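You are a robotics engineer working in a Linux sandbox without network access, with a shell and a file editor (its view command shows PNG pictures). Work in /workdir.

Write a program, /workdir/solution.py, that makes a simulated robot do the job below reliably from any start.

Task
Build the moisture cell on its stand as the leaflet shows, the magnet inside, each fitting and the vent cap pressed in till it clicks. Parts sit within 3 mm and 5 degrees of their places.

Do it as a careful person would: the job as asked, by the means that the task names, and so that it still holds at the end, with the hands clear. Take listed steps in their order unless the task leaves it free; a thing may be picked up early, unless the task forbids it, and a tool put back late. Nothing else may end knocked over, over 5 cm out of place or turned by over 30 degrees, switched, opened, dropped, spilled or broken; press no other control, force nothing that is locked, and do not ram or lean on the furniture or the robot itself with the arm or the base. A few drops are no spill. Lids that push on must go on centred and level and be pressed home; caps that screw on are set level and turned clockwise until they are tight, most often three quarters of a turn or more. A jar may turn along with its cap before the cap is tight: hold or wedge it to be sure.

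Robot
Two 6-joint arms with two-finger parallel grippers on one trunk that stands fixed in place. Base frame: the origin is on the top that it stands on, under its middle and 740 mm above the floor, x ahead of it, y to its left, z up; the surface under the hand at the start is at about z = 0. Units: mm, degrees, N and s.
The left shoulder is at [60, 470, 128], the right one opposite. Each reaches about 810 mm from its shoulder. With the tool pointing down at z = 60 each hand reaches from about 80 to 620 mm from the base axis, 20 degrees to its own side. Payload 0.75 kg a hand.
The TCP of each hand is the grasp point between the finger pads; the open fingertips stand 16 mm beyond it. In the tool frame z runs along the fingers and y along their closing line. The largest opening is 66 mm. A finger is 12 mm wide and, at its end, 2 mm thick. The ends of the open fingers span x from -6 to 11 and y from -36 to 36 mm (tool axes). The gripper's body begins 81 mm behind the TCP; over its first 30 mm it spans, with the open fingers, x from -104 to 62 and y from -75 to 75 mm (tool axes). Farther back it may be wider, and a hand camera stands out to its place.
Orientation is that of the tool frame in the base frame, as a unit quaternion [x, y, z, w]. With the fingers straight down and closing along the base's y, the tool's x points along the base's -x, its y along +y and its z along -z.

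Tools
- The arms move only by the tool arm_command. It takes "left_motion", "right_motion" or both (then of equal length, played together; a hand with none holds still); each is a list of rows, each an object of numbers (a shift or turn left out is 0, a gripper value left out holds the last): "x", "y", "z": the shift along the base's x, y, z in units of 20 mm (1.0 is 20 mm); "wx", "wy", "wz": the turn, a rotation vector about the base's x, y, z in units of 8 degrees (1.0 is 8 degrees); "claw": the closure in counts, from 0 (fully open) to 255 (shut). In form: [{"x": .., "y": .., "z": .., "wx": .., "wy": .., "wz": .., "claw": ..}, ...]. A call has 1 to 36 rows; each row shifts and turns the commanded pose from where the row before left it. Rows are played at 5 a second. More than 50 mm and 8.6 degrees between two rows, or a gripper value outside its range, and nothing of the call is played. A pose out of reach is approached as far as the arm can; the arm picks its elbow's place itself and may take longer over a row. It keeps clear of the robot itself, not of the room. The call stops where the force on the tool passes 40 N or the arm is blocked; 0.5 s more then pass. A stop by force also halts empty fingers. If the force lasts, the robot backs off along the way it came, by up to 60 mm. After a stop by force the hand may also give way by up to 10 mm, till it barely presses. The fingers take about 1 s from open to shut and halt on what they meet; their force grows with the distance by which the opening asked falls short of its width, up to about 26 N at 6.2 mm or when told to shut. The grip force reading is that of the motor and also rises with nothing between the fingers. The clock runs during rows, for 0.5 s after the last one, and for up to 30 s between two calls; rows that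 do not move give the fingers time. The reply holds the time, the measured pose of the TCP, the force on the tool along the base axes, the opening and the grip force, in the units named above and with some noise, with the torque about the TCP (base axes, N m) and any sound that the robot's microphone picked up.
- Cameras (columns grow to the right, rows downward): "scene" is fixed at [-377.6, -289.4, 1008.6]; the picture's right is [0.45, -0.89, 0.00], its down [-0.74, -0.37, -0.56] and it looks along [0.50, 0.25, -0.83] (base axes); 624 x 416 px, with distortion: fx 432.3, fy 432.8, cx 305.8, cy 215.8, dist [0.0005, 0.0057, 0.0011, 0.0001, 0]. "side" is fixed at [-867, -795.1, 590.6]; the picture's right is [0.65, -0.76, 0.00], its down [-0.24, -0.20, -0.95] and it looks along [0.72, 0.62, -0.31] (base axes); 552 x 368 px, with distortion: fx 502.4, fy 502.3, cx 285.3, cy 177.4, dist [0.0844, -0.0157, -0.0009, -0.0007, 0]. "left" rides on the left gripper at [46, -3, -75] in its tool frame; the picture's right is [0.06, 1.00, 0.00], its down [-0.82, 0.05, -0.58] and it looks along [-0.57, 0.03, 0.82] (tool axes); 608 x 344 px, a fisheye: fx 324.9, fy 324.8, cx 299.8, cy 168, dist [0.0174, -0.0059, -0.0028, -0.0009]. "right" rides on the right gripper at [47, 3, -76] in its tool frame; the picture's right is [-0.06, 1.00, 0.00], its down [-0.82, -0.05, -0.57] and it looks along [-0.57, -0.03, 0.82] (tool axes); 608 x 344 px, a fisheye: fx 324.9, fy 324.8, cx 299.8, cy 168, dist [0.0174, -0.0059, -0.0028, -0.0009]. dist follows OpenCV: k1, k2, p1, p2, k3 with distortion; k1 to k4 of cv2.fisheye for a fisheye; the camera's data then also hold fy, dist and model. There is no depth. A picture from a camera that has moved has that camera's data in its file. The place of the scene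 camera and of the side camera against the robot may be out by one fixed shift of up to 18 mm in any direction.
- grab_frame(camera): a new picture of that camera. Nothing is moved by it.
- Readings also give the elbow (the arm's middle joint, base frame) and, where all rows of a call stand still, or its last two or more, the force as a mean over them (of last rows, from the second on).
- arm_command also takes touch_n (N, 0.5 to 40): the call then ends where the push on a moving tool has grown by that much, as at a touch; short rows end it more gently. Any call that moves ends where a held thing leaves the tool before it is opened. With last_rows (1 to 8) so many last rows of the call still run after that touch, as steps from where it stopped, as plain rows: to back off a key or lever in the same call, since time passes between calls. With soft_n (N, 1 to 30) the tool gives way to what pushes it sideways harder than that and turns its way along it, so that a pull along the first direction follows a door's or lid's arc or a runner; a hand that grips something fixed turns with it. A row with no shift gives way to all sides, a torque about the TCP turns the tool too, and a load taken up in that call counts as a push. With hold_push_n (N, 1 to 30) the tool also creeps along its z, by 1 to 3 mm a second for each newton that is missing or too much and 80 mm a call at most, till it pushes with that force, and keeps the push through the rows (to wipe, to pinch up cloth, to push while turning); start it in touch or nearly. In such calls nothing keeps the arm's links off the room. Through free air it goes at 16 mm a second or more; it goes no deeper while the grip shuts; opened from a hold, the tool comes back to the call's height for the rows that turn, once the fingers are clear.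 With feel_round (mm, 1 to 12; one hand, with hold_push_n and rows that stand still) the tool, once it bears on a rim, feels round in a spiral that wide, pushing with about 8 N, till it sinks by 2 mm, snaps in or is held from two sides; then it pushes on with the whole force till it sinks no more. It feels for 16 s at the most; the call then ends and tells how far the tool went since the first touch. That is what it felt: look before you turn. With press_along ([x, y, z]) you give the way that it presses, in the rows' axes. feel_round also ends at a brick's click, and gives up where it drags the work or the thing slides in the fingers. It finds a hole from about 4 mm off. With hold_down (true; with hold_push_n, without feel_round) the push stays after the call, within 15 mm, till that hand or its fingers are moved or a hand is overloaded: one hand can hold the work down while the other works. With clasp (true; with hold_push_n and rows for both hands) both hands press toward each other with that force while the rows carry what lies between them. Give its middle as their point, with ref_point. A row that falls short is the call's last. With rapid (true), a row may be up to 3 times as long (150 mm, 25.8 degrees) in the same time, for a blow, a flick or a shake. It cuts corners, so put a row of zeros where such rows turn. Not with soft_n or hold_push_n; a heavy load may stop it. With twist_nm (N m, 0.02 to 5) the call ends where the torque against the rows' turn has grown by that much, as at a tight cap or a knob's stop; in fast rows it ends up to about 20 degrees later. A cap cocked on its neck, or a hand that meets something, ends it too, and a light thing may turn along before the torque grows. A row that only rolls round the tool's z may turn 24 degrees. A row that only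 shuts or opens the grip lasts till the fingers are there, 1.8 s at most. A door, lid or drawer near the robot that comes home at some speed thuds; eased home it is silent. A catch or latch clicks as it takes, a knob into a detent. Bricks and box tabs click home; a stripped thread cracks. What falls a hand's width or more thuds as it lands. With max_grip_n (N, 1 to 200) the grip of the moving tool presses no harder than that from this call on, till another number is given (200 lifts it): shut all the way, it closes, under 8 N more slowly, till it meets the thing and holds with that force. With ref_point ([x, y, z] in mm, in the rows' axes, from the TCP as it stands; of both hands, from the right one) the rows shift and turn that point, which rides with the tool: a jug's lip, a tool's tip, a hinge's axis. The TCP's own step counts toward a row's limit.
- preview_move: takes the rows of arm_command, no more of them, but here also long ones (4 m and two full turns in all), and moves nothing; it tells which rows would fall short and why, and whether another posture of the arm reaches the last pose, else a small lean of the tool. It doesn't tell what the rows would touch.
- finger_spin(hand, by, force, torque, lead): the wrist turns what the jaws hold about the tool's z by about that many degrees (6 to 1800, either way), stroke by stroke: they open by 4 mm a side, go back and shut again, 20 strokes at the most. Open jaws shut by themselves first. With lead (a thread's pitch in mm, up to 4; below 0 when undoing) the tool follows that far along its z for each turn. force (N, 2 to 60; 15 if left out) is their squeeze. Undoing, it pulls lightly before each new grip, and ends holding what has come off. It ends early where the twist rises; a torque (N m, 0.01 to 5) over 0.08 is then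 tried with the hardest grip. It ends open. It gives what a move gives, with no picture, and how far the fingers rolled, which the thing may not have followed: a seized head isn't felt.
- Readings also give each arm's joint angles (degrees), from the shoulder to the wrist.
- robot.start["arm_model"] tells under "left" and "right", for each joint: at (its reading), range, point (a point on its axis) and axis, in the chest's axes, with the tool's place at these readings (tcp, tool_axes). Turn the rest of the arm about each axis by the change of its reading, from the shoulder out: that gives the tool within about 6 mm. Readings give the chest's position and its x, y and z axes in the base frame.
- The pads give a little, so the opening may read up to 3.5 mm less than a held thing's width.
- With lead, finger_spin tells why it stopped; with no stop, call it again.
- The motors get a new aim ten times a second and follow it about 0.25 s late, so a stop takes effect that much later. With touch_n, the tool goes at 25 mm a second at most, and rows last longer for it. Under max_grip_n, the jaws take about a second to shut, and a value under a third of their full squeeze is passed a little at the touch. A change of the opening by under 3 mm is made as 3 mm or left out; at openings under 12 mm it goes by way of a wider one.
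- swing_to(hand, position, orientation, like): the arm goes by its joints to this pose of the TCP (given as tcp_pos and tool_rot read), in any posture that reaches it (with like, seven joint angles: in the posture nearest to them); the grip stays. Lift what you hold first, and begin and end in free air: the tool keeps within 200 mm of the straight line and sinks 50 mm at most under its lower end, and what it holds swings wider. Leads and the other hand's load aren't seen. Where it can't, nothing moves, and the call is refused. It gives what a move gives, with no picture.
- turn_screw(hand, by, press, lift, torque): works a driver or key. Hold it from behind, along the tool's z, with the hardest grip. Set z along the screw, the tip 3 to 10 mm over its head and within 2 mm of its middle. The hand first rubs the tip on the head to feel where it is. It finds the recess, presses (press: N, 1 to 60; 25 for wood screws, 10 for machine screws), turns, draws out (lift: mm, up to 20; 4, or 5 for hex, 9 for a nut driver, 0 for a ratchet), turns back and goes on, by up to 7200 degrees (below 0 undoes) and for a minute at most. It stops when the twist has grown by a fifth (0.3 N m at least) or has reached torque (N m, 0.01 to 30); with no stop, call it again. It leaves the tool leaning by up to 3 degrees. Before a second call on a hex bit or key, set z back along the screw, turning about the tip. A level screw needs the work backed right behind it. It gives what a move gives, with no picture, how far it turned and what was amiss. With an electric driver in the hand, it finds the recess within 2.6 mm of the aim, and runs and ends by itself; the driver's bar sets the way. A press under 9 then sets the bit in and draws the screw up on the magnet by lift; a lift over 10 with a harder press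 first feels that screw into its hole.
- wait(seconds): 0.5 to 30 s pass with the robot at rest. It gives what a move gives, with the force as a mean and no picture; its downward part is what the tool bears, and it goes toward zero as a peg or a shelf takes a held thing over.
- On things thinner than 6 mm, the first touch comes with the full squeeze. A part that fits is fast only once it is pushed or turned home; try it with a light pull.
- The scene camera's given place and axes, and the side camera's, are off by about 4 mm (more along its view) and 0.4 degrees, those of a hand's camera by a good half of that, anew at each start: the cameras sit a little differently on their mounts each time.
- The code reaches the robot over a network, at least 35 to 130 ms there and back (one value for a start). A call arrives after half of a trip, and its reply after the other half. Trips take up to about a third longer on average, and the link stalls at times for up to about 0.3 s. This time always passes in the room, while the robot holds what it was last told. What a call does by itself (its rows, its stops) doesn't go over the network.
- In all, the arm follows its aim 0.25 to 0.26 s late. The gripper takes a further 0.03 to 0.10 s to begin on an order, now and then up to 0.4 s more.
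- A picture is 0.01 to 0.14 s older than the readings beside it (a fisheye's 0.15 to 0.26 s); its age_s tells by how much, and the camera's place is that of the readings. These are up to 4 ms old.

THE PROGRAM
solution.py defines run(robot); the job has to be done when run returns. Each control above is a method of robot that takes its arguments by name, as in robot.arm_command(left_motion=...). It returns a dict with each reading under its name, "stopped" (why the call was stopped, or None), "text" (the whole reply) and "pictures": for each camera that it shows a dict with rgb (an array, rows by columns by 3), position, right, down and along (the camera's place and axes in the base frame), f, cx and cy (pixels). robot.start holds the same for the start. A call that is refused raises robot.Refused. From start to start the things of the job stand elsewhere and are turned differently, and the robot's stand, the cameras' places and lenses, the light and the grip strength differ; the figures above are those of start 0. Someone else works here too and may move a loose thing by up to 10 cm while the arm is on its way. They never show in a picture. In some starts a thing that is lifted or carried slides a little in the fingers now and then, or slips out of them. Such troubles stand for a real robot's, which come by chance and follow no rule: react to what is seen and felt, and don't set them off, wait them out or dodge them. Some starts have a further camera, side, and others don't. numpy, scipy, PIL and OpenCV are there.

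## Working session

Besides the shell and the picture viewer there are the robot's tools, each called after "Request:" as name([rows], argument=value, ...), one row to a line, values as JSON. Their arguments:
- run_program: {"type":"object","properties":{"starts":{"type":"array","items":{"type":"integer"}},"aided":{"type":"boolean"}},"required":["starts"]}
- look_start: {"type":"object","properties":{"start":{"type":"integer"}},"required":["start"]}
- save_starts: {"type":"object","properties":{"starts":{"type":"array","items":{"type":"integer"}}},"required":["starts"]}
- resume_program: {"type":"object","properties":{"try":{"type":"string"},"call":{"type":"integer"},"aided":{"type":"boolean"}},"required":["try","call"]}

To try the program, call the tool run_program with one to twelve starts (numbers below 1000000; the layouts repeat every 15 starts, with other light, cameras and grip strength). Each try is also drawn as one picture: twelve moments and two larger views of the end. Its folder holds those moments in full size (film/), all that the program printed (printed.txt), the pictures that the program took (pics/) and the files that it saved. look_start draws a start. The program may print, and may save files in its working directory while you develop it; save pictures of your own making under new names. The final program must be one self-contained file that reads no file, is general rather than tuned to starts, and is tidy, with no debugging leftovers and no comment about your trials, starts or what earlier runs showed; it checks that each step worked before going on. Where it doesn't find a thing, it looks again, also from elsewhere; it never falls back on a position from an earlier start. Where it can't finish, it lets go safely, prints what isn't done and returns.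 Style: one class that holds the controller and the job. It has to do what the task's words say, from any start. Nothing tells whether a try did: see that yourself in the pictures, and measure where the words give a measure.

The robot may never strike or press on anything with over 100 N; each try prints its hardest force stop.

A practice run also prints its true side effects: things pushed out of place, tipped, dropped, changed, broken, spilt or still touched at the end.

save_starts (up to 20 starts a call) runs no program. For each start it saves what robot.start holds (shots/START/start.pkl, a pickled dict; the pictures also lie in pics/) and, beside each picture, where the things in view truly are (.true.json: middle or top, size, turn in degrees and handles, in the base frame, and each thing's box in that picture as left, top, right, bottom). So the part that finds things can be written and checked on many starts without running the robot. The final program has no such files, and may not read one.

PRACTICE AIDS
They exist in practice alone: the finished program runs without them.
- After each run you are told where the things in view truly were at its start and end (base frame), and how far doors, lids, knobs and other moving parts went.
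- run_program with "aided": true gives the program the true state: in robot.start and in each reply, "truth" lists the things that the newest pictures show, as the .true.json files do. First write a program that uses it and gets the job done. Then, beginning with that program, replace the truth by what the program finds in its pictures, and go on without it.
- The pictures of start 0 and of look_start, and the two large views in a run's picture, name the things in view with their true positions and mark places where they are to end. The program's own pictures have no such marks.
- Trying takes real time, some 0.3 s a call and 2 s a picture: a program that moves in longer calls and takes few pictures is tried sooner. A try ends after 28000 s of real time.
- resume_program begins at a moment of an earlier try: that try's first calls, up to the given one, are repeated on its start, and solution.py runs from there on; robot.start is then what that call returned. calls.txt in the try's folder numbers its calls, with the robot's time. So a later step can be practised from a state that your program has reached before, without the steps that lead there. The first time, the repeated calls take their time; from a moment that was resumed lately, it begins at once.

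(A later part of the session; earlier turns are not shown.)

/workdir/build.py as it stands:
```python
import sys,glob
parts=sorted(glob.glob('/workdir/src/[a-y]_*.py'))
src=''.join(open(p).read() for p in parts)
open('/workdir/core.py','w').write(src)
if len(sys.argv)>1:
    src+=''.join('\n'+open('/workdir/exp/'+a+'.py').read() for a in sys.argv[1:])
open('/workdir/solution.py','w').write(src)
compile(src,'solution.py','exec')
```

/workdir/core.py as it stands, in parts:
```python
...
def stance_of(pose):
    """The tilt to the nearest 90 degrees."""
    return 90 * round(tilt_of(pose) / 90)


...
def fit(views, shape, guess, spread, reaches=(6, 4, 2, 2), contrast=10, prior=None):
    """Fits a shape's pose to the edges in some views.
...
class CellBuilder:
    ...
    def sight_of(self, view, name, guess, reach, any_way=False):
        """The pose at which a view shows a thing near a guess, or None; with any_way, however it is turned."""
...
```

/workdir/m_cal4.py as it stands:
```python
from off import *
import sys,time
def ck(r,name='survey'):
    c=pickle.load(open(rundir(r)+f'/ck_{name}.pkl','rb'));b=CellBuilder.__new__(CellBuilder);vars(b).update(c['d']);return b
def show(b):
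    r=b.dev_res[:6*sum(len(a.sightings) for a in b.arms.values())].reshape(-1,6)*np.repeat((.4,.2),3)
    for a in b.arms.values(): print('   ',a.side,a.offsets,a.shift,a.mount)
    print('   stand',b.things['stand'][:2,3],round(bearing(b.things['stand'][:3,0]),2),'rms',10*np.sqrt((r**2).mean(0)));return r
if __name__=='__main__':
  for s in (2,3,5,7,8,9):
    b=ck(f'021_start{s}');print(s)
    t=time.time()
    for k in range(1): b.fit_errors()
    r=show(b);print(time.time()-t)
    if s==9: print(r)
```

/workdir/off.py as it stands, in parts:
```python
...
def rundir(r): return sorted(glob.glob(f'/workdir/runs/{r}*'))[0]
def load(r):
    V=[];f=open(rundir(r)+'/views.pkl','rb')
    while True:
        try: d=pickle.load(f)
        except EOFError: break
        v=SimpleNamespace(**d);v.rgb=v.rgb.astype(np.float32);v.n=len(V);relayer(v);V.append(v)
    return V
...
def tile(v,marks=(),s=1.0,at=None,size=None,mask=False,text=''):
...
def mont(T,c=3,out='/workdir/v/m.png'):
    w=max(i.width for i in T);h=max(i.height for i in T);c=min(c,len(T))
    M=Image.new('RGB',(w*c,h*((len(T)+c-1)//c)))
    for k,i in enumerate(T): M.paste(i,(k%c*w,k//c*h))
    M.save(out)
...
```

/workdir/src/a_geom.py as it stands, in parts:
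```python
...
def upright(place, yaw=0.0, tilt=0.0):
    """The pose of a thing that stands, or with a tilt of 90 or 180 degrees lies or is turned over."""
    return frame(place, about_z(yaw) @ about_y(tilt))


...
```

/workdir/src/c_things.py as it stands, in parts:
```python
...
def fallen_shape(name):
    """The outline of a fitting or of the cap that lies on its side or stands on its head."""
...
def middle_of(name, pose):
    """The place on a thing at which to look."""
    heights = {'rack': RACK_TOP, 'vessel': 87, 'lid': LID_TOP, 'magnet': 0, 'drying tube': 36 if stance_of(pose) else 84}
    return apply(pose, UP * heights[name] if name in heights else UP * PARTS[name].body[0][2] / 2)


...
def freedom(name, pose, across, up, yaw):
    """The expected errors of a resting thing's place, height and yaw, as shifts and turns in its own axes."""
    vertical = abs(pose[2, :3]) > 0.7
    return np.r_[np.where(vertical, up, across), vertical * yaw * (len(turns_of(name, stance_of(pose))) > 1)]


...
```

```bash
cd /workdir; python3 build.py; python3 lint.py core.py | grep -v "undefined say"; cat > m_reg.py <<'E'
from m_cal4 import *
import core,os
LOG=[]
core.say=lambda *a:LOG.append(a)
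for r in sorted(glob.glob('runs/02[46]*')):
    r=os.path.basename(r)
    if not os.path.exists(rundir(r)+'/ck_drying tube.pkl'): continue
    V=load(r);b=ck(r,'drying tube');o=[]
    for v in [v for v in V if v.tag=='vent cap' and v.load is None][:2]:
        b.things=dict(v.things);p=b.sight_of(v,'vent cap',v.things['vent cap'],30,True);o.append((p is not None and stance_of(p),LOG[-1][-1]))
    # the tube in the rack, by its own outline
    for v in [v for v in V if v.tag=='drying tube' and v.load is None][:2]:
        b.things=dict(v.things);p=b.sight_of(v,'drying tube',v.things['drying tube'],30,True);o.append((p is not None and (p[:3,3]-v.things['drying tube'][:3,3]).round(1).tolist(),LOG[-1][-1]))
    print(r[-2:],*o)
E
python3 m_reg.py
```

```text
undefined checkpoint in build
no attr dev_cal 1311
never used build
16 (0, [1.0, 1.0, 0.56, 0.95]) (0, [0.97, 0.97, 0.56, 0.68]) (False, [0.48, 0.18]) ([-0.0, -0.1, 0.0], [0.58, 0.28])
18 (0, [1.0, 1.0, 0.53, 0.91]) (0, [1.0, 1.0, 0.59, 0.86]) (False, [0.5, 0.23]) (False, [0.33, 0.28])
20 (0, [1.0, 1.0, 0.62, 0.68]) (0, [1.0, 1.0, 0.38, 0.95]) (False, [0.46, 0.3]) (False, [0.44, 0.27])
23 (0, [1.0, 1.0, 0.5, 1.0]) (0, [1.0, 1.0, 0.38, 1.0]) (False, [0.35, 0.32]) (False, [0.5, 0.49])
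24 (0, [0.97, 0.97, 0.56, 0.73]) (0, [1.0, 1.0, 0.5, 0.82]) (False, [0.5, 0.4]) (False, [0.5, 0.42])
26 (0, [0.7, 0.7, 0.56, 0.64]) (0, [0.97, 0.97, 0.41, 0.73]) (False, [0.15, 0.2]) (False, [0.21, 0.28])
28 (0, [1.0, 1.0, 0.62, 1.0]) (0, [1.0, 1.0, 0.47, 1.0]) (False, [0.27, 0.4]) (False, [0.33, 0.27])
31 (0, [1.0, 1.0, 0.56, 0.68]) (0, [1.0, 1.0, 0.38, 0.91]) (False, [0.33, 0.31]) (False, [0.38, 0.23])
32 (0, [1.0, 1.0, 0.53, 0.73]) (0, [1.0, 1.0, 0.35, 0.91]) (False, [0.48, 0.3]) (False, [0.4, 0.24])
33 (0, [1.0, 1.0, 0.56, 0.73]) (0, [1.0, 1.0, 0.65, 0.64]) (False, [0.4, 0.28]) (False, [0.33, 0.27])
35 (0, [1.0, 1.0, 0.59, 0.73]) (0, [1.0, 1.0, 0.35, 1.0]) (False, [0.5, 0.34]) (False, [0.33, 0.37])
36 (0, [0.95, 0.95, 0.65, 1.0]) (0, [1.0, 1.0, 0.53, 0.86]) (False, [0.29, 0.31]) (False, [0.23, 0.29])
40 (0, [1.0, 1.0, 0.62, 0.95]) (0, [1.0, 1.0, 0.59, 1.0]) (False, [0.48, 0.28]) (False, [0.4, 0.35])
41 (0, [1.0, 1.0, 0.56, 1.0]) (0, [1.0, 1.0, 0.62, 1.0]) (False, [0.48, 0.3]) (False, [0.42, 0.28])
42 (0, [1.0, 1.0, 0.59, 1.0]) (0, [1.0, 1.0, 0.32, 1.0]) (False, [0.44, 0.32]) (False, [0.48, 0.2])
43 (0, [0.97, 0.97, 0.59, 1.0]) (0, [1.0, 1.0, 0.47, 1.0]) (False, [0.46, 0.42]) (False, [0.19, 0.33])
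```

```bash
cd /workdir; cat > /tmp/t.py <<'E'
from m_cal4 import *
V=load('027');T=[]
P=upright((269.3,-423,11),2,90);sh=fallen_shape('drying tube')
for k in (30,31):
    f=fit([V[k]],sh,P,freedom('drying tube',P,6,0,6));T.append(tile(V[k],[(sh,f.pose)],3,at=middle_of('drying tube',P),size=165))
W=load('026_start31');v=[v for v in W if v.tag=='drying tube'][0];T.append(tile(v,[(tube_shape,v.things['drying tube'])],5,at=middle_of('drying tube',v.things['drying tube']),size=99))
mont(T,3)
E
PYTHONPATH=.:$PYTHONPATH python3 /tmp/t.py
```

```text
(no output)
```

View /workdir/v/m.png

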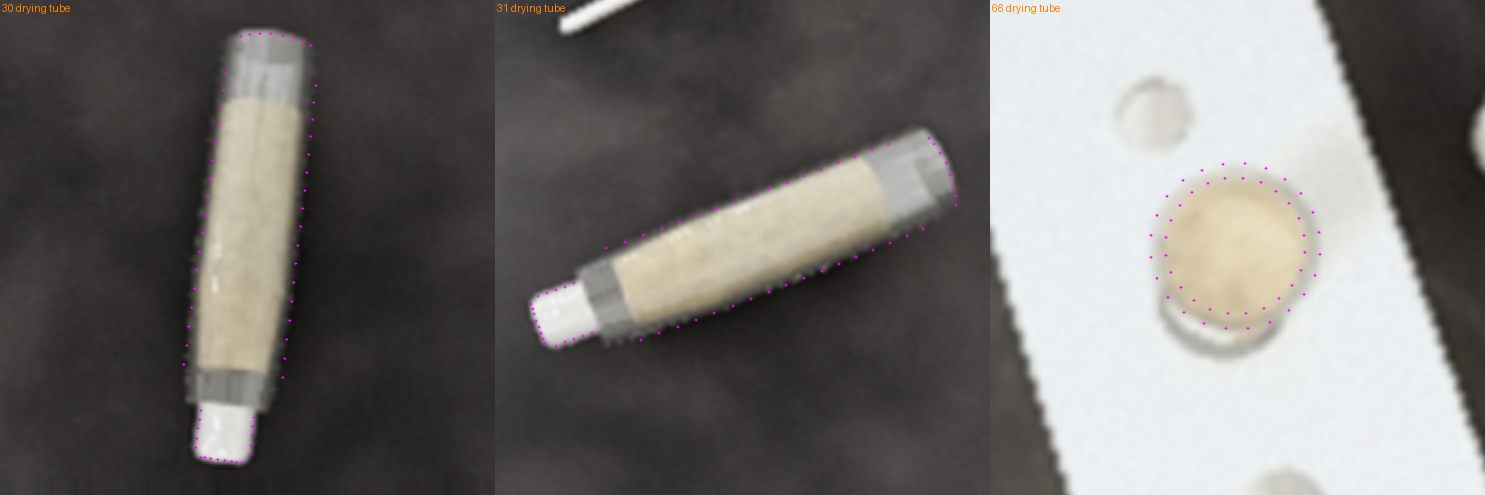

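```bash
cd /workdir; ls; wc -l src/*
```

```text
__pycache__
build.py
cam.py
core.py
dev.py
dumptruth.py
ed.py
exp
fake.py
lg.sh
lint.py
m_cal.py
m_cal2.py
m_cal3.py
m_cal4.py
m_cand.py
m_det.py
m_f2.py
m_fall.py
m_fing.py
m_hold.py
m_hold2.py
m_hold3.py
m_lid.py
m_mot.py
m_mot2.py
m_mot3.py
m_plan.py
m_plan2.py
m_play.py
m_prev.py
m_prev2.py
m_reg.py
m_route.py
m_st.py
m_st2.py
m_steps.py
m_ves.py
m_ves2.py
meas.py
mont.py
mont2.py
off.py
pics
runs
shots
solution.py
src
start0
v
  212 src/a_geom.py
  248 src/b_vision.py
  549 src/c_things.py
  160 src/d_control.py
  186 src/e_route.py
  162 src/f_find.py
  196 src/g_handle.py
  182 src/h_place.py
 1895 total
```

```bash
cd /workdir; cat src/a_*.py src/b_*.py
```

```text
"""Builds the moisture cell: vessel, magnet, lid, five fittings and vent cap.

Poses are 4 x 4 matrices in the base frame; units are mm, degrees and N.
"""
from types import SimpleNamespace

import cv2
import numpy as np
from scipy.ndimage import map_coordinates
from scipy.spatial.transform import Rotation

UP = np.array([0.0, 0.0, 1.0])


# ---------------------------------------------------------------- poses

def turn(vector):
    """Rotation matrix of a rotation vector in degrees."""
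    return cv2.Rodrigues(np.radians(np.asarray(vector, float)))[0]


def turn_of(rotation):
    """Rotation vector, in degrees, of a rotation matrix."""
    return Rotation.from_matrix(rotation).as_rotvec(degrees=True)


def about_z(angle):
    c, s = np.cos(np.radians(angle)), np.sin(np.radians(angle))
    return np.array([[c, -s, 0], [s, c, 0], [0, 0, 1]])


def about_y(angle):
    c, s = np.cos(np.radians(angle)), np.sin(np.radians(angle))
    return np.array([[c, 0, s], [0, 1, 0], [-s, 0, c]])


def frame(place=(0, 0, 0), rotation=np.eye(3)):
    pose = np.eye(4)
    pose[:3, :3], pose[:3, 3] = rotation, place
    return pose


def upright(place, yaw=0.0, tilt=0.0):
    """The pose of a thing that stands, or with a tilt of 90 or 180 degrees lies or is turned over."""
    return frame(place, about_z(yaw) @ about_y(tilt))


def tool_at(place, heading, lean):
    """Tool pose whose fingers point down, leaning forward along a heading."""
    return frame(place, about_z(heading) @ about_y(180 - lean))


def inverse(pose):
    return frame(-pose[:3, :3].T @ pose[:3, 3], pose[:3, :3].T)


def apply(pose, points):
    return np.asarray(points, float) @ pose[:3, :3].T + pose[:3, 3]


def shifted(pose, shift):
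    return frame(pose[:3, 3] + shift, pose[:3, :3])


def nudged(pose, twist):
    """The pose after a shift and a turn, both given in its own axes."""
    return pose @ frame(twist[:3], turn(twist[3:6]))


def twist_between(start, end):
    step = inverse(start) @ end
    return np.r_[step[:3, 3], turn_of(step[:3, :3])]


def unit(vectors):
    vectors = np.asarray(vectors, float)
    return vectors / (np.linalg.norm(vectors, axis=-1, keepdims=True) + 1e-12)


def length(vector):
    return float(np.linalg.norm(vector))


def bearing(vector):
    return float(np.degrees(np.arctan2(vector[1], vector[0])))


def wrapped(angle):
    return (angle + 180) % 360 - 180


def tilt_of(pose):
    return float(np.degrees(np.arccos(np.clip(pose[2, 2], -1, 1))))


def stance_of(pose):
    """The tilt to the nearest 90 degrees."""
    return 90 * round(tilt_of(pose) / 90)


def levelled(pose):
    return upright(pose[:3, 3], bearing(pose[:3, 2 if stance_of(pose) == 90 else 0]), stance_of(pose))


def eased(count):
    """Fractions of a way that starts and ends gently."""
    return (1 - np.cos(np.pi * np.arange(1, count + 1) / count)) / 2


def improved(misses, x, spread, widths):
    """Steps x toward small misses, heeding less those over a width; x itself is expected within its spread."""
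    for width in widths:
        miss = misses(x)
        slopes = np.array([(misses(x + 0.01 * e) - miss) / 0.01 for e in np.eye(len(x))])
        weighted = slopes / (1 + (miss / width) ** 2)
        x = x - np.linalg.solve(weighted @ slopes.T + np.diag(spread ** -2), weighted @ miss + x / spread ** 2)
    return x


# ---------------------------------------------------------------- arms

JOINTS = [0, 1, 3, 4, 5, 6]
STIFFNESS = np.array([0.75, 4.6, 4.0, 1.4, 2.5, 0.18])     # N m a degree
CAMERA_IN_TOOL = {
    'left': frame((47.05, -2.8, -75.7), turn((-28.1, -26.45, 83.62))),
    'right': frame((47.05, 2.8, -75.7), turn((-26.85, -28.5, 90.2))),
}


def make_arm(side, start):
    """The measures and the state of one arm."""
    model = start['arm_model'][side]
    shoulder, elbow, wrist = (np.array(model['point'][j], float) for j in (1, 3, 5))
    upper, handed = elbow - shoulder, np.sign(model['axis'][0][2])
    outward = upper @ about_z(handed * model['at'][0])[:, 0]
    limits = np.array(model['range'], float)[JOINTS]
    return SimpleNamespace(
        side=side, shoulder=shoulder + UP * start['chest position'][2],
        upper=length(upper), fore=length(wrist - elbow), hand=length(model['tcp'] - wrist),
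        bend=np.degrees(np.arctan2(outward, upper[2])) - model['at'][1],
        low=limits[:, 0], high=limits[:, 1], signs=np.array([handed, 1, 1, handed, 1, handed]),
        offsets=np.zeros(6), shift=np.zeros(3), mount=np.zeros(6), sightings=[], fingertips=None,
        read=None, joints=None, opening=None, aim=None, lag=np.zeros(6), way=np.zeros(6),
        load=None, grasp=None)


def links(arm, q):
    """Elbow, wrist and tool pose at the joint angles q."""
    waist = about_z(q[0])
    elbow = arm.shoulder + arm.upper * (waist @ about_y(q[1] + arm.bend))[:, 2]
    fore = waist @ about_y(q[1] + q[2])
    wrist = elbow + arm.fore * fore[:, 2]
    tool = fore @ about_z(q[3]) @ about_y(q[4]) @ about_z(q[5])
    return elbow, wrist, frame(wrist + arm.hand * tool[:, 2], tool)


def forward(arm, q):
    return links(arm, q)[2]


def backward(arm, pose, bent=1):
    """Joint angles for a tool pose, elbow up; None where it is out of reach."""
    wrist = pose[:3, 3] - arm.hand * pose[:3, 2] - arm.shoulder
    span = length(wrist)
    if not 60 < span < arm.upper + arm.fore - 0.5:
        return None
    slope = np.degrees(np.arccos(wrist[2] / span))
    at_shoulder, at_wrist = (
        np.degrees(np.arccos((span ** 2 + a ** 2 - b ** 2) / (2 * span * a)))
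        for a, b in ((arm.upper, arm.fore), (arm.fore, arm.upper)))
    waist, lift = bearing(wrist), slope - at_shoulder - arm.bend
    rest = (about_z(waist) @ about_y(slope + at_wrist)).T @ pose[:3, :3]
    roll = bearing(bent * rest[:2, 2])
    pitch = bent * np.degrees(np.arccos(np.clip(rest[2, 2], -1, 1)))
    spin = bearing((about_z(roll) @ about_y(pitch)).T @ rest[:, 0])
    return np.array([waist, lift, slope + at_wrist - lift, roll, pitch, spin])


def true_pose(arm, q):
    """Where the tool really is when the joints read q."""
    return shifted(forward(arm, q + arm.offsets), arm.shift)


def joints_for(arm, pose, spare=3.0):
    """Joint readings that put the tool truly at the pose; None outside their ranges."""
    q = backward(arm, shifted(pose, -arm.shift))
    if q is None:
        return None
    q = q - arm.offsets
    inside = np.all(q > arm.low + spare) and np.all(q < arm.high - spare)
    return q if inside and q[4] > 5 + spare and q[2] > 20 + spare else None


def lead(arm, q):
    """How far each joint's command has to lie beyond q, for its sag and its friction."""
    elbow, wrist, _ = links(arm, q)
    load = (0.006 * elbow + 0.013 * wrist - 0.019 * arm.shoulder) @ about_z(q[0])[:, 0]
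    sag = np.array([0, -0.16 * (load - 2.5), 0, 0, 0, 0])
    return arm.lag + sag + arm.way * np.array([0.3, 0.2 + 0.08 * abs(load), 0.4, 0.12, 0.1, 0.1])


def levers(arm, q, spot):
    """How far a spot that rides with the tool goes for one degree of each joint."""
    here = apply(true_pose(arm, q), spot)
    return np.array([(apply(true_pose(arm, q + 0.1 * e), spot) - here) / 0.1 for e in np.eye(6)]).T


def corrected(arm, q, pose):
    """A pose reported by the robot, with the arm's known errors taken out."""
    return true_pose(arm, q) @ inverse(forward(arm, q)) @ pose


# ---------------------------------------------------------------- cameras

GREY, COLOUR, EITHER = 0, 1, 2      # EITHER is grey, whichever side of the edge is the bright one


def make_view(picture):
    """A picture with its camera's data and the layers in which edges are sought."""
    u, _, vt = np.linalg.svd(np.array([picture[k] for k in ('right', 'down', 'along')], float).T)
    rgb = np.asarray(picture['rgb'], np.float32)
    layers = [cv2.GaussianBlur(a, (0, 0), 0.6) for a in (rgb.mean(2), np.ptp(rgb, axis=2))]
    return SimpleNamespace(
        pose=frame(picture['position'], u @ vt), rgb=rgb, layers=np.array(layers + layers[:1]),
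        focal=np.array([picture['f'], picture.get('fy', picture['f'])], float),
        middle=np.array([picture['cx'], picture['cy']], float),
        dist=np.array(picture.get('dist', np.zeros(5)), float),
        fisheye=picture.get('model') == 'fisheye', free=np.ones(rgb.shape[:2], np.uint8))


def project(view, points):
    """Pixels of points given in the base frame."""
    q = (np.asarray(points, float) - view.pose[:3, 3]) @ view.pose[:3, :3]
    k = view.dist
    if view.fisheye:
        r = np.hypot(q[..., 0], q[..., 1]) + 1e-9
        t = np.minimum(np.arctan2(r, q[..., 2]), 1.45)
        t2 = t * t
        flat = q[..., :2] * (t * (1 + t2 * (k[0] + t2 * (k[1] + t2 * (k[2] + t2 * k[3])))) / r)[..., None]
    else:
        flat = np.clip(q[..., :2] / np.maximum(q[..., 2:], 1.0), -1.2, 1.2)
        r2 = (flat ** 2).sum(-1, keepdims=True)
        flat = flat * (1 + r2 * (k[0] + r2 * k[1]))
    return flat * view.focal + view.middle


def ray(view, pixel):
    """Unit direction, in the base frame, in which a pixel looks."""
    flat = (np.asarray(pixel, float) - view.middle) / view.focal
    bent = np.linalg.norm(flat, axis=-1, keepdims=True) + 1e-9
    t, k = bent, view.dist
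    for _ in range(6):
        t2 = t * t
        t = bent / (1 + t2 * (k[0] + t2 * (k[1] + view.fisheye * t2 * (k[2] + t2 * k[3]))))
    t = t if view.fisheye else np.arctan(t)
    return np.concatenate([flat / bent * np.sin(t), np.cos(t)], -1) @ view.pose[:3, :3].T


def at_height(view, pixel, z):
    """The point at height z that a pixel shows."""
    way = ray(view, pixel)
    return view.pose[:3, 3] + way * (z - view.pose[2, 3]) / np.minimum(way[..., 2:], -1e-3)


def crossing(eyes, places):
    """The point nearest to the lines of sight from some eyes through some places."""
    across = [np.eye(3) - np.outer(way, way) for way in unit(np.subtract(places, eyes))]
    return np.linalg.solve(sum(across), sum(a @ eye for a, eye in zip(across, eyes)))


def pick(image, pixels):
    """Values of an image at the nearest pixels."""
    at = np.rint(pixels).astype(int)
    return image[np.clip(at[..., 1], 0, image.shape[0] - 1), np.clip(at[..., 0], 0, image.shape[1] - 1)]


def shown(view, pixels):
    """Which pixels lie in the picture and are not behind the fingers."""
    size = np.array(view.free.shape[::-1])
    return np.all((pixels > 2) & (pixels < size - 3), -1) & (pick(view.free, pixels) > 0)


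def hide(view, points, margin=4):
    """Marks as hidden what lies behind the convex body with these corners."""
    hull = cv2.convexHull(np.rint(project(view, points)).astype(np.int32))
    cv2.fillConvexPoly(view.free, hull, 0)
    if margin:
        cv2.polylines(view.free, [hull], True, 0, 2 * margin)


# ---------------------------------------------------------------- outlines
# An outline is an array with one row a point: its place, the way from the bright
# side to the dark side, the way along the edge, and the layer that shows the edge.

def outline(places, normals, tangents, layer=GREY):
    places, normals, tangents = np.broadcast_arrays(places, normals, tangents)
    return np.c_[places, normals, tangents, np.full(len(places), layer)]


def edge(start, end, normal, count, layer=GREY):
    start, end = np.array(start, float), np.array(end, float)
    places = start + (end - start) * np.linspace(0.08, 0.92, count)[:, None]
    return outline(places, np.array(normal, float), unit(end - start), layer)


def rim(middle, radius, eye, part, count, sign=1, share=0.85, layer=GREY):
    """The 'near' or the 'far' arc of a level circle, or 'all' of it; sign 1 is bright inside."""
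    away = eye[:2] - middle[:2]
    half = np.arccos(min(1.0, radius / (length(away) + 1e-9)))
    offset, span = {'near': (0, half * share), 'far': (np.pi, (np.pi - half) * share),
                    'all': (0, np.pi * (1 - 1 / count))}[part]
    angles = np.arctan2(away[1], away[0]) + offset + np.linspace(-span, span, count)
    radial = np.c_[np.cos(angles), np.sin(angles), np.zeros(count)]
    return outline(np.array(middle) + radius * radial, sign * radial, np.cross(UP, radial), layer)


def flanks(foot, radius, height, eye, count, sign=1, layer=GREY):
    """The two straight edges of an upright cylinder."""
    away = eye[:2] - foot[:2]
    half = np.degrees(np.arccos(min(1.0, radius / (length(away) + 1e-9))))
    radials = [about_z(bearing(away) + s * half)[:, 0] for s in (-1, 1)]
    return np.vstack([edge(foot + radius * r, foot + radius * r + UP * height, sign * r, count, layer)
                      for r in radials])


def box_outline(low, high, rounding, eye, count):
    """The outer edges of a bright box with rounded edges."""
    bounds = np.array([low, high], float) + [[rounding], [-rounding]]
    parts = []
    for along in range(3):
        i, j = (k for k in range(3) if k != along)
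        for si, sj in ((0, 0), (0, 1), (1, 0), (1, 1)):
            faces = [(eye[k] - bounds[s, k]) * (2 * s - 1) > 0 for k, s in ((i, si), (j, sj))]
            if faces[0] != faces[1]:
                ends = bounds.copy()
                ends[:, i], ends[:, j] = bounds[si, i], bounds[sj, j]
                normal = unit(np.cross(ends[1] - ends[0], ends[0] - eye))
                normal *= np.sign(normal @ (ends[0] - bounds.mean(0)))
                parts.append(edge(*(ends + rounding * normal), normal, count))
    return np.vstack(parts)


def drawn(view, shape, pose):
    """A shape's outline in a view: its rows, their pixels and their normals in the picture."""
    rows = shape(apply(inverse(pose), view.pose[:3, 3]))
    pixels, across, along = project(view, apply(pose, [
        rows[:, :3], rows[:, :3] + 0.1 * rows[:, 3:6], rows[:, :3] + 0.1 * rows[:, 6:9]]))
    normals = unit((along - pixels)[:, ::-1] * [-1, 1])
    normals *= np.where(((across - pixels) * normals).sum(1) < 0, -1, 1)[:, None]
    return rows, pixels, normals


def trace(view, shape, pose, reach, contrast):
    """Finds the edges within reach pixels of a shape's outline."""
    rows, pixels, normals = drawn(view, shape, pose)
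    steps = np.arange(-reach - 0.5, reach + 0.51, 0.25)
    probes = pixels[:, None] + steps[:, None] * normals[:, None]
    layer = np.broadcast_to(rows[:, 9:], probes.shape[:2])
    values = map_coordinates(view.layers, [layer, probes[..., 1], probes[..., 0]], order=1, mode='nearest')
    fall = values[:, :-4] - values[:, 4:]
    fall = np.where(rows[:, 9:] == EITHER, abs(fall), fall)
    best, peak = fall.argmax(1), fall.max(1)
    weights = np.clip(fall - 0.6 * peak[:, None], 0, None) * (abs(np.arange(fall.shape[1]) - best[:, None]) <= 6)
    offsets = (weights * steps[2:-2]).sum(1) / (weights.sum(1) + 1e-9)
    offsets -= 0.2 * (rows[:, 9] == GREY)       # bright areas bleed a little into dark ones
    visible = shown(view, pixels)
    good = visible & (peak > contrast) & (best > 0) & (best < fall.shape[1] - 1)
    return SimpleNamespace(view=view, points=rows[good, :3], normals=normals[good], visible=visible.sum(),
                           pixels=(pixels + offsets[:, None] * normals)[good], total=len(rows))


def fit(views, shape, guess, spread, reaches=(6, 4, 2, 2), contrast=10, prior=None):
    """Fits a shape's pose to the edges in some views.

    spread holds the expected error of the prior pose, as shifts and turns in its own axes.
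    The result tells the pose, how much of the outline is in sight and how much of that matches.
    """
    prior = guess if prior is None else prior
    spread = np.maximum(np.array(spread, float), 1e-3)
    twist = twist_between(prior, guess)

    def misses(twist):
        pose = nudged(prior, twist)
        return np.concatenate([((project(t.view, apply(pose, t.points)) - t.pixels) * t.normals).sum(1)
                               for t in traces])

    for reach in reaches:
        traces = [trace(v, shape, nudged(prior, twist), reach, contrast) for v in views]
        twist = improved(misses, twist, spread, (reach / 2, reach / 4, reach / 5))
    pose, visible = nudged(prior, twist), sum(t.visible for t in traces)
    slack = 0.6 + 0.4 * np.concatenate([
        t.view.focal[0] / np.linalg.norm(apply(pose, t.points) - t.view.pose[:3, 3], axis=1) for t in traces])
    return SimpleNamespace(pose=pose, sight=visible / sum(t.total for t in traces),
                           match=(abs(misses(twist)) < slack).sum() / max(visible, 8))


def slopes_of(layer, blur, floor):
    """Directions in which a layer darkens, of length near 1 wherever it clearly does."""
    down, right = np.gradient(cv2.GaussianBlur(layer, (0, 0), blur))
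    return -np.dstack([right, down]) / (np.hypot(right, down) + floor)[..., None]


def align(view, shape, guesses, reach, step=2):
    """Slides the outline of each guess over the picture; gives the best guess, moved to its best place."""
    slopes = np.array([slopes_of(layer, step, 4) * view.free[..., None] for layer in view.layers])
    slopes[:, [0, -1]] = slopes[:, :, [0, -1]] = 0
    steps = np.arange(-reach, reach + 1, step)
    moves = np.dstack(np.meshgrid(steps, steps)).reshape(-1, 2)
    best = (-np.inf,)
    for guess in guesses:
        rows, pixels, normals = drawn(view, shape, guess)
        at = np.rint(pixels).astype(int) + moves[:, None]
        found = slopes[rows[:, 9].astype(int), np.clip(at[..., 1], 0, slopes.shape[1] - 1),
                       np.clip(at[..., 0], 0, slopes.shape[2] - 1)]
        agreement = (found * normals).sum(2)
        scores = np.where(rows[:, 9] == EITHER, abs(agreement), agreement).mean(1)
        if scores.max() > best[0]:
            best = (scores.max(), guess, apply(guess, rows[:, :3].mean(0)), moves[scores.argmax()])
    _, guess, middle, move = best
    eye = view.pose[:3, 3]
    swing = turn(np.degrees(np.cross(unit(middle - eye), ray(view, project(view, middle) + move))))
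    return frame(eye + swing @ (guess[:3, 3] - eye), swing @ guess[:3, :3])


BENCH = (-90.0, 520.0, -560.0, 600.0)


def spotted(views, rows, yaws, count, scale=2.0, floor=8.0):
    """The upright poses on the bench at which a level outline best matches the edges in some views."""
    xs, ys = np.arange(*BENCH[:2], scale), np.arange(*BENCH[2:], scale)
    plane = np.dstack([*np.meshgrid(xs, ys), np.full((len(ys), len(xs)), rows[0, 2])])
    slopes, sights = 0, 0
    for view in views:
        pixels = project(view, plane).astype(np.float32)
        visible = shown(view, pixels)[..., None]
        flat = cv2.remap(view.layers[GREY], pixels, None, cv2.INTER_LINEAR)
        slopes = slopes + visible * slopes_of(flat, 0.9, floor)
        sights = sights + visible
    slopes = (slopes / np.maximum(sights, min(len(views), 3))).astype(np.float32)
    half = int(np.hypot(rows[:, 0], rows[:, 1]).max() / scale) + 3
    scores = []
    for yaw in yaws:
        kernel = np.zeros((2 * half + 1, 2 * half + 1, 2), np.float32)
        at = np.rint(rows[:, :3] @ about_z(yaw).T / scale).astype(int) + half
        np.add.at(kernel, (at[:, 1], at[:, 0]), (rows[:, 3:6] @ about_z(yaw).T)[:, :2] / len(rows))
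        kernel = cv2.GaussianBlur(kernel, (0, 0), 0.7)
        scores.append(sum(cv2.filter2D(slopes[..., k], -1, kernel[..., k], borderType=0) for k in (0, 1)))
    best, scores, poses = np.argmax(scores, 0), np.max(scores, 0), []
    for _ in range(count):
        row, column = np.unravel_index(scores.argmax(), scores.shape)
        if scores[row, column] > 0.15:
            poses.append(upright(plane[row, column] * [1, 1, 0], yaws[best[row, column]]))
        cv2.circle(scores, (int(column), int(row)), half // 2, 0, -1)
    return poses


def circles(views, z, radii, count):
    """Places on the bench over which level circles show at height z; a negative radius is dark inside."""
    rows = np.vstack([rim(UP * z, abs(radius), UP, 'all', 120, np.sign(radius)) for radius in radii])
    return [pose[:3, 3] for pose in spotted(views, rows, [0], count)]
```

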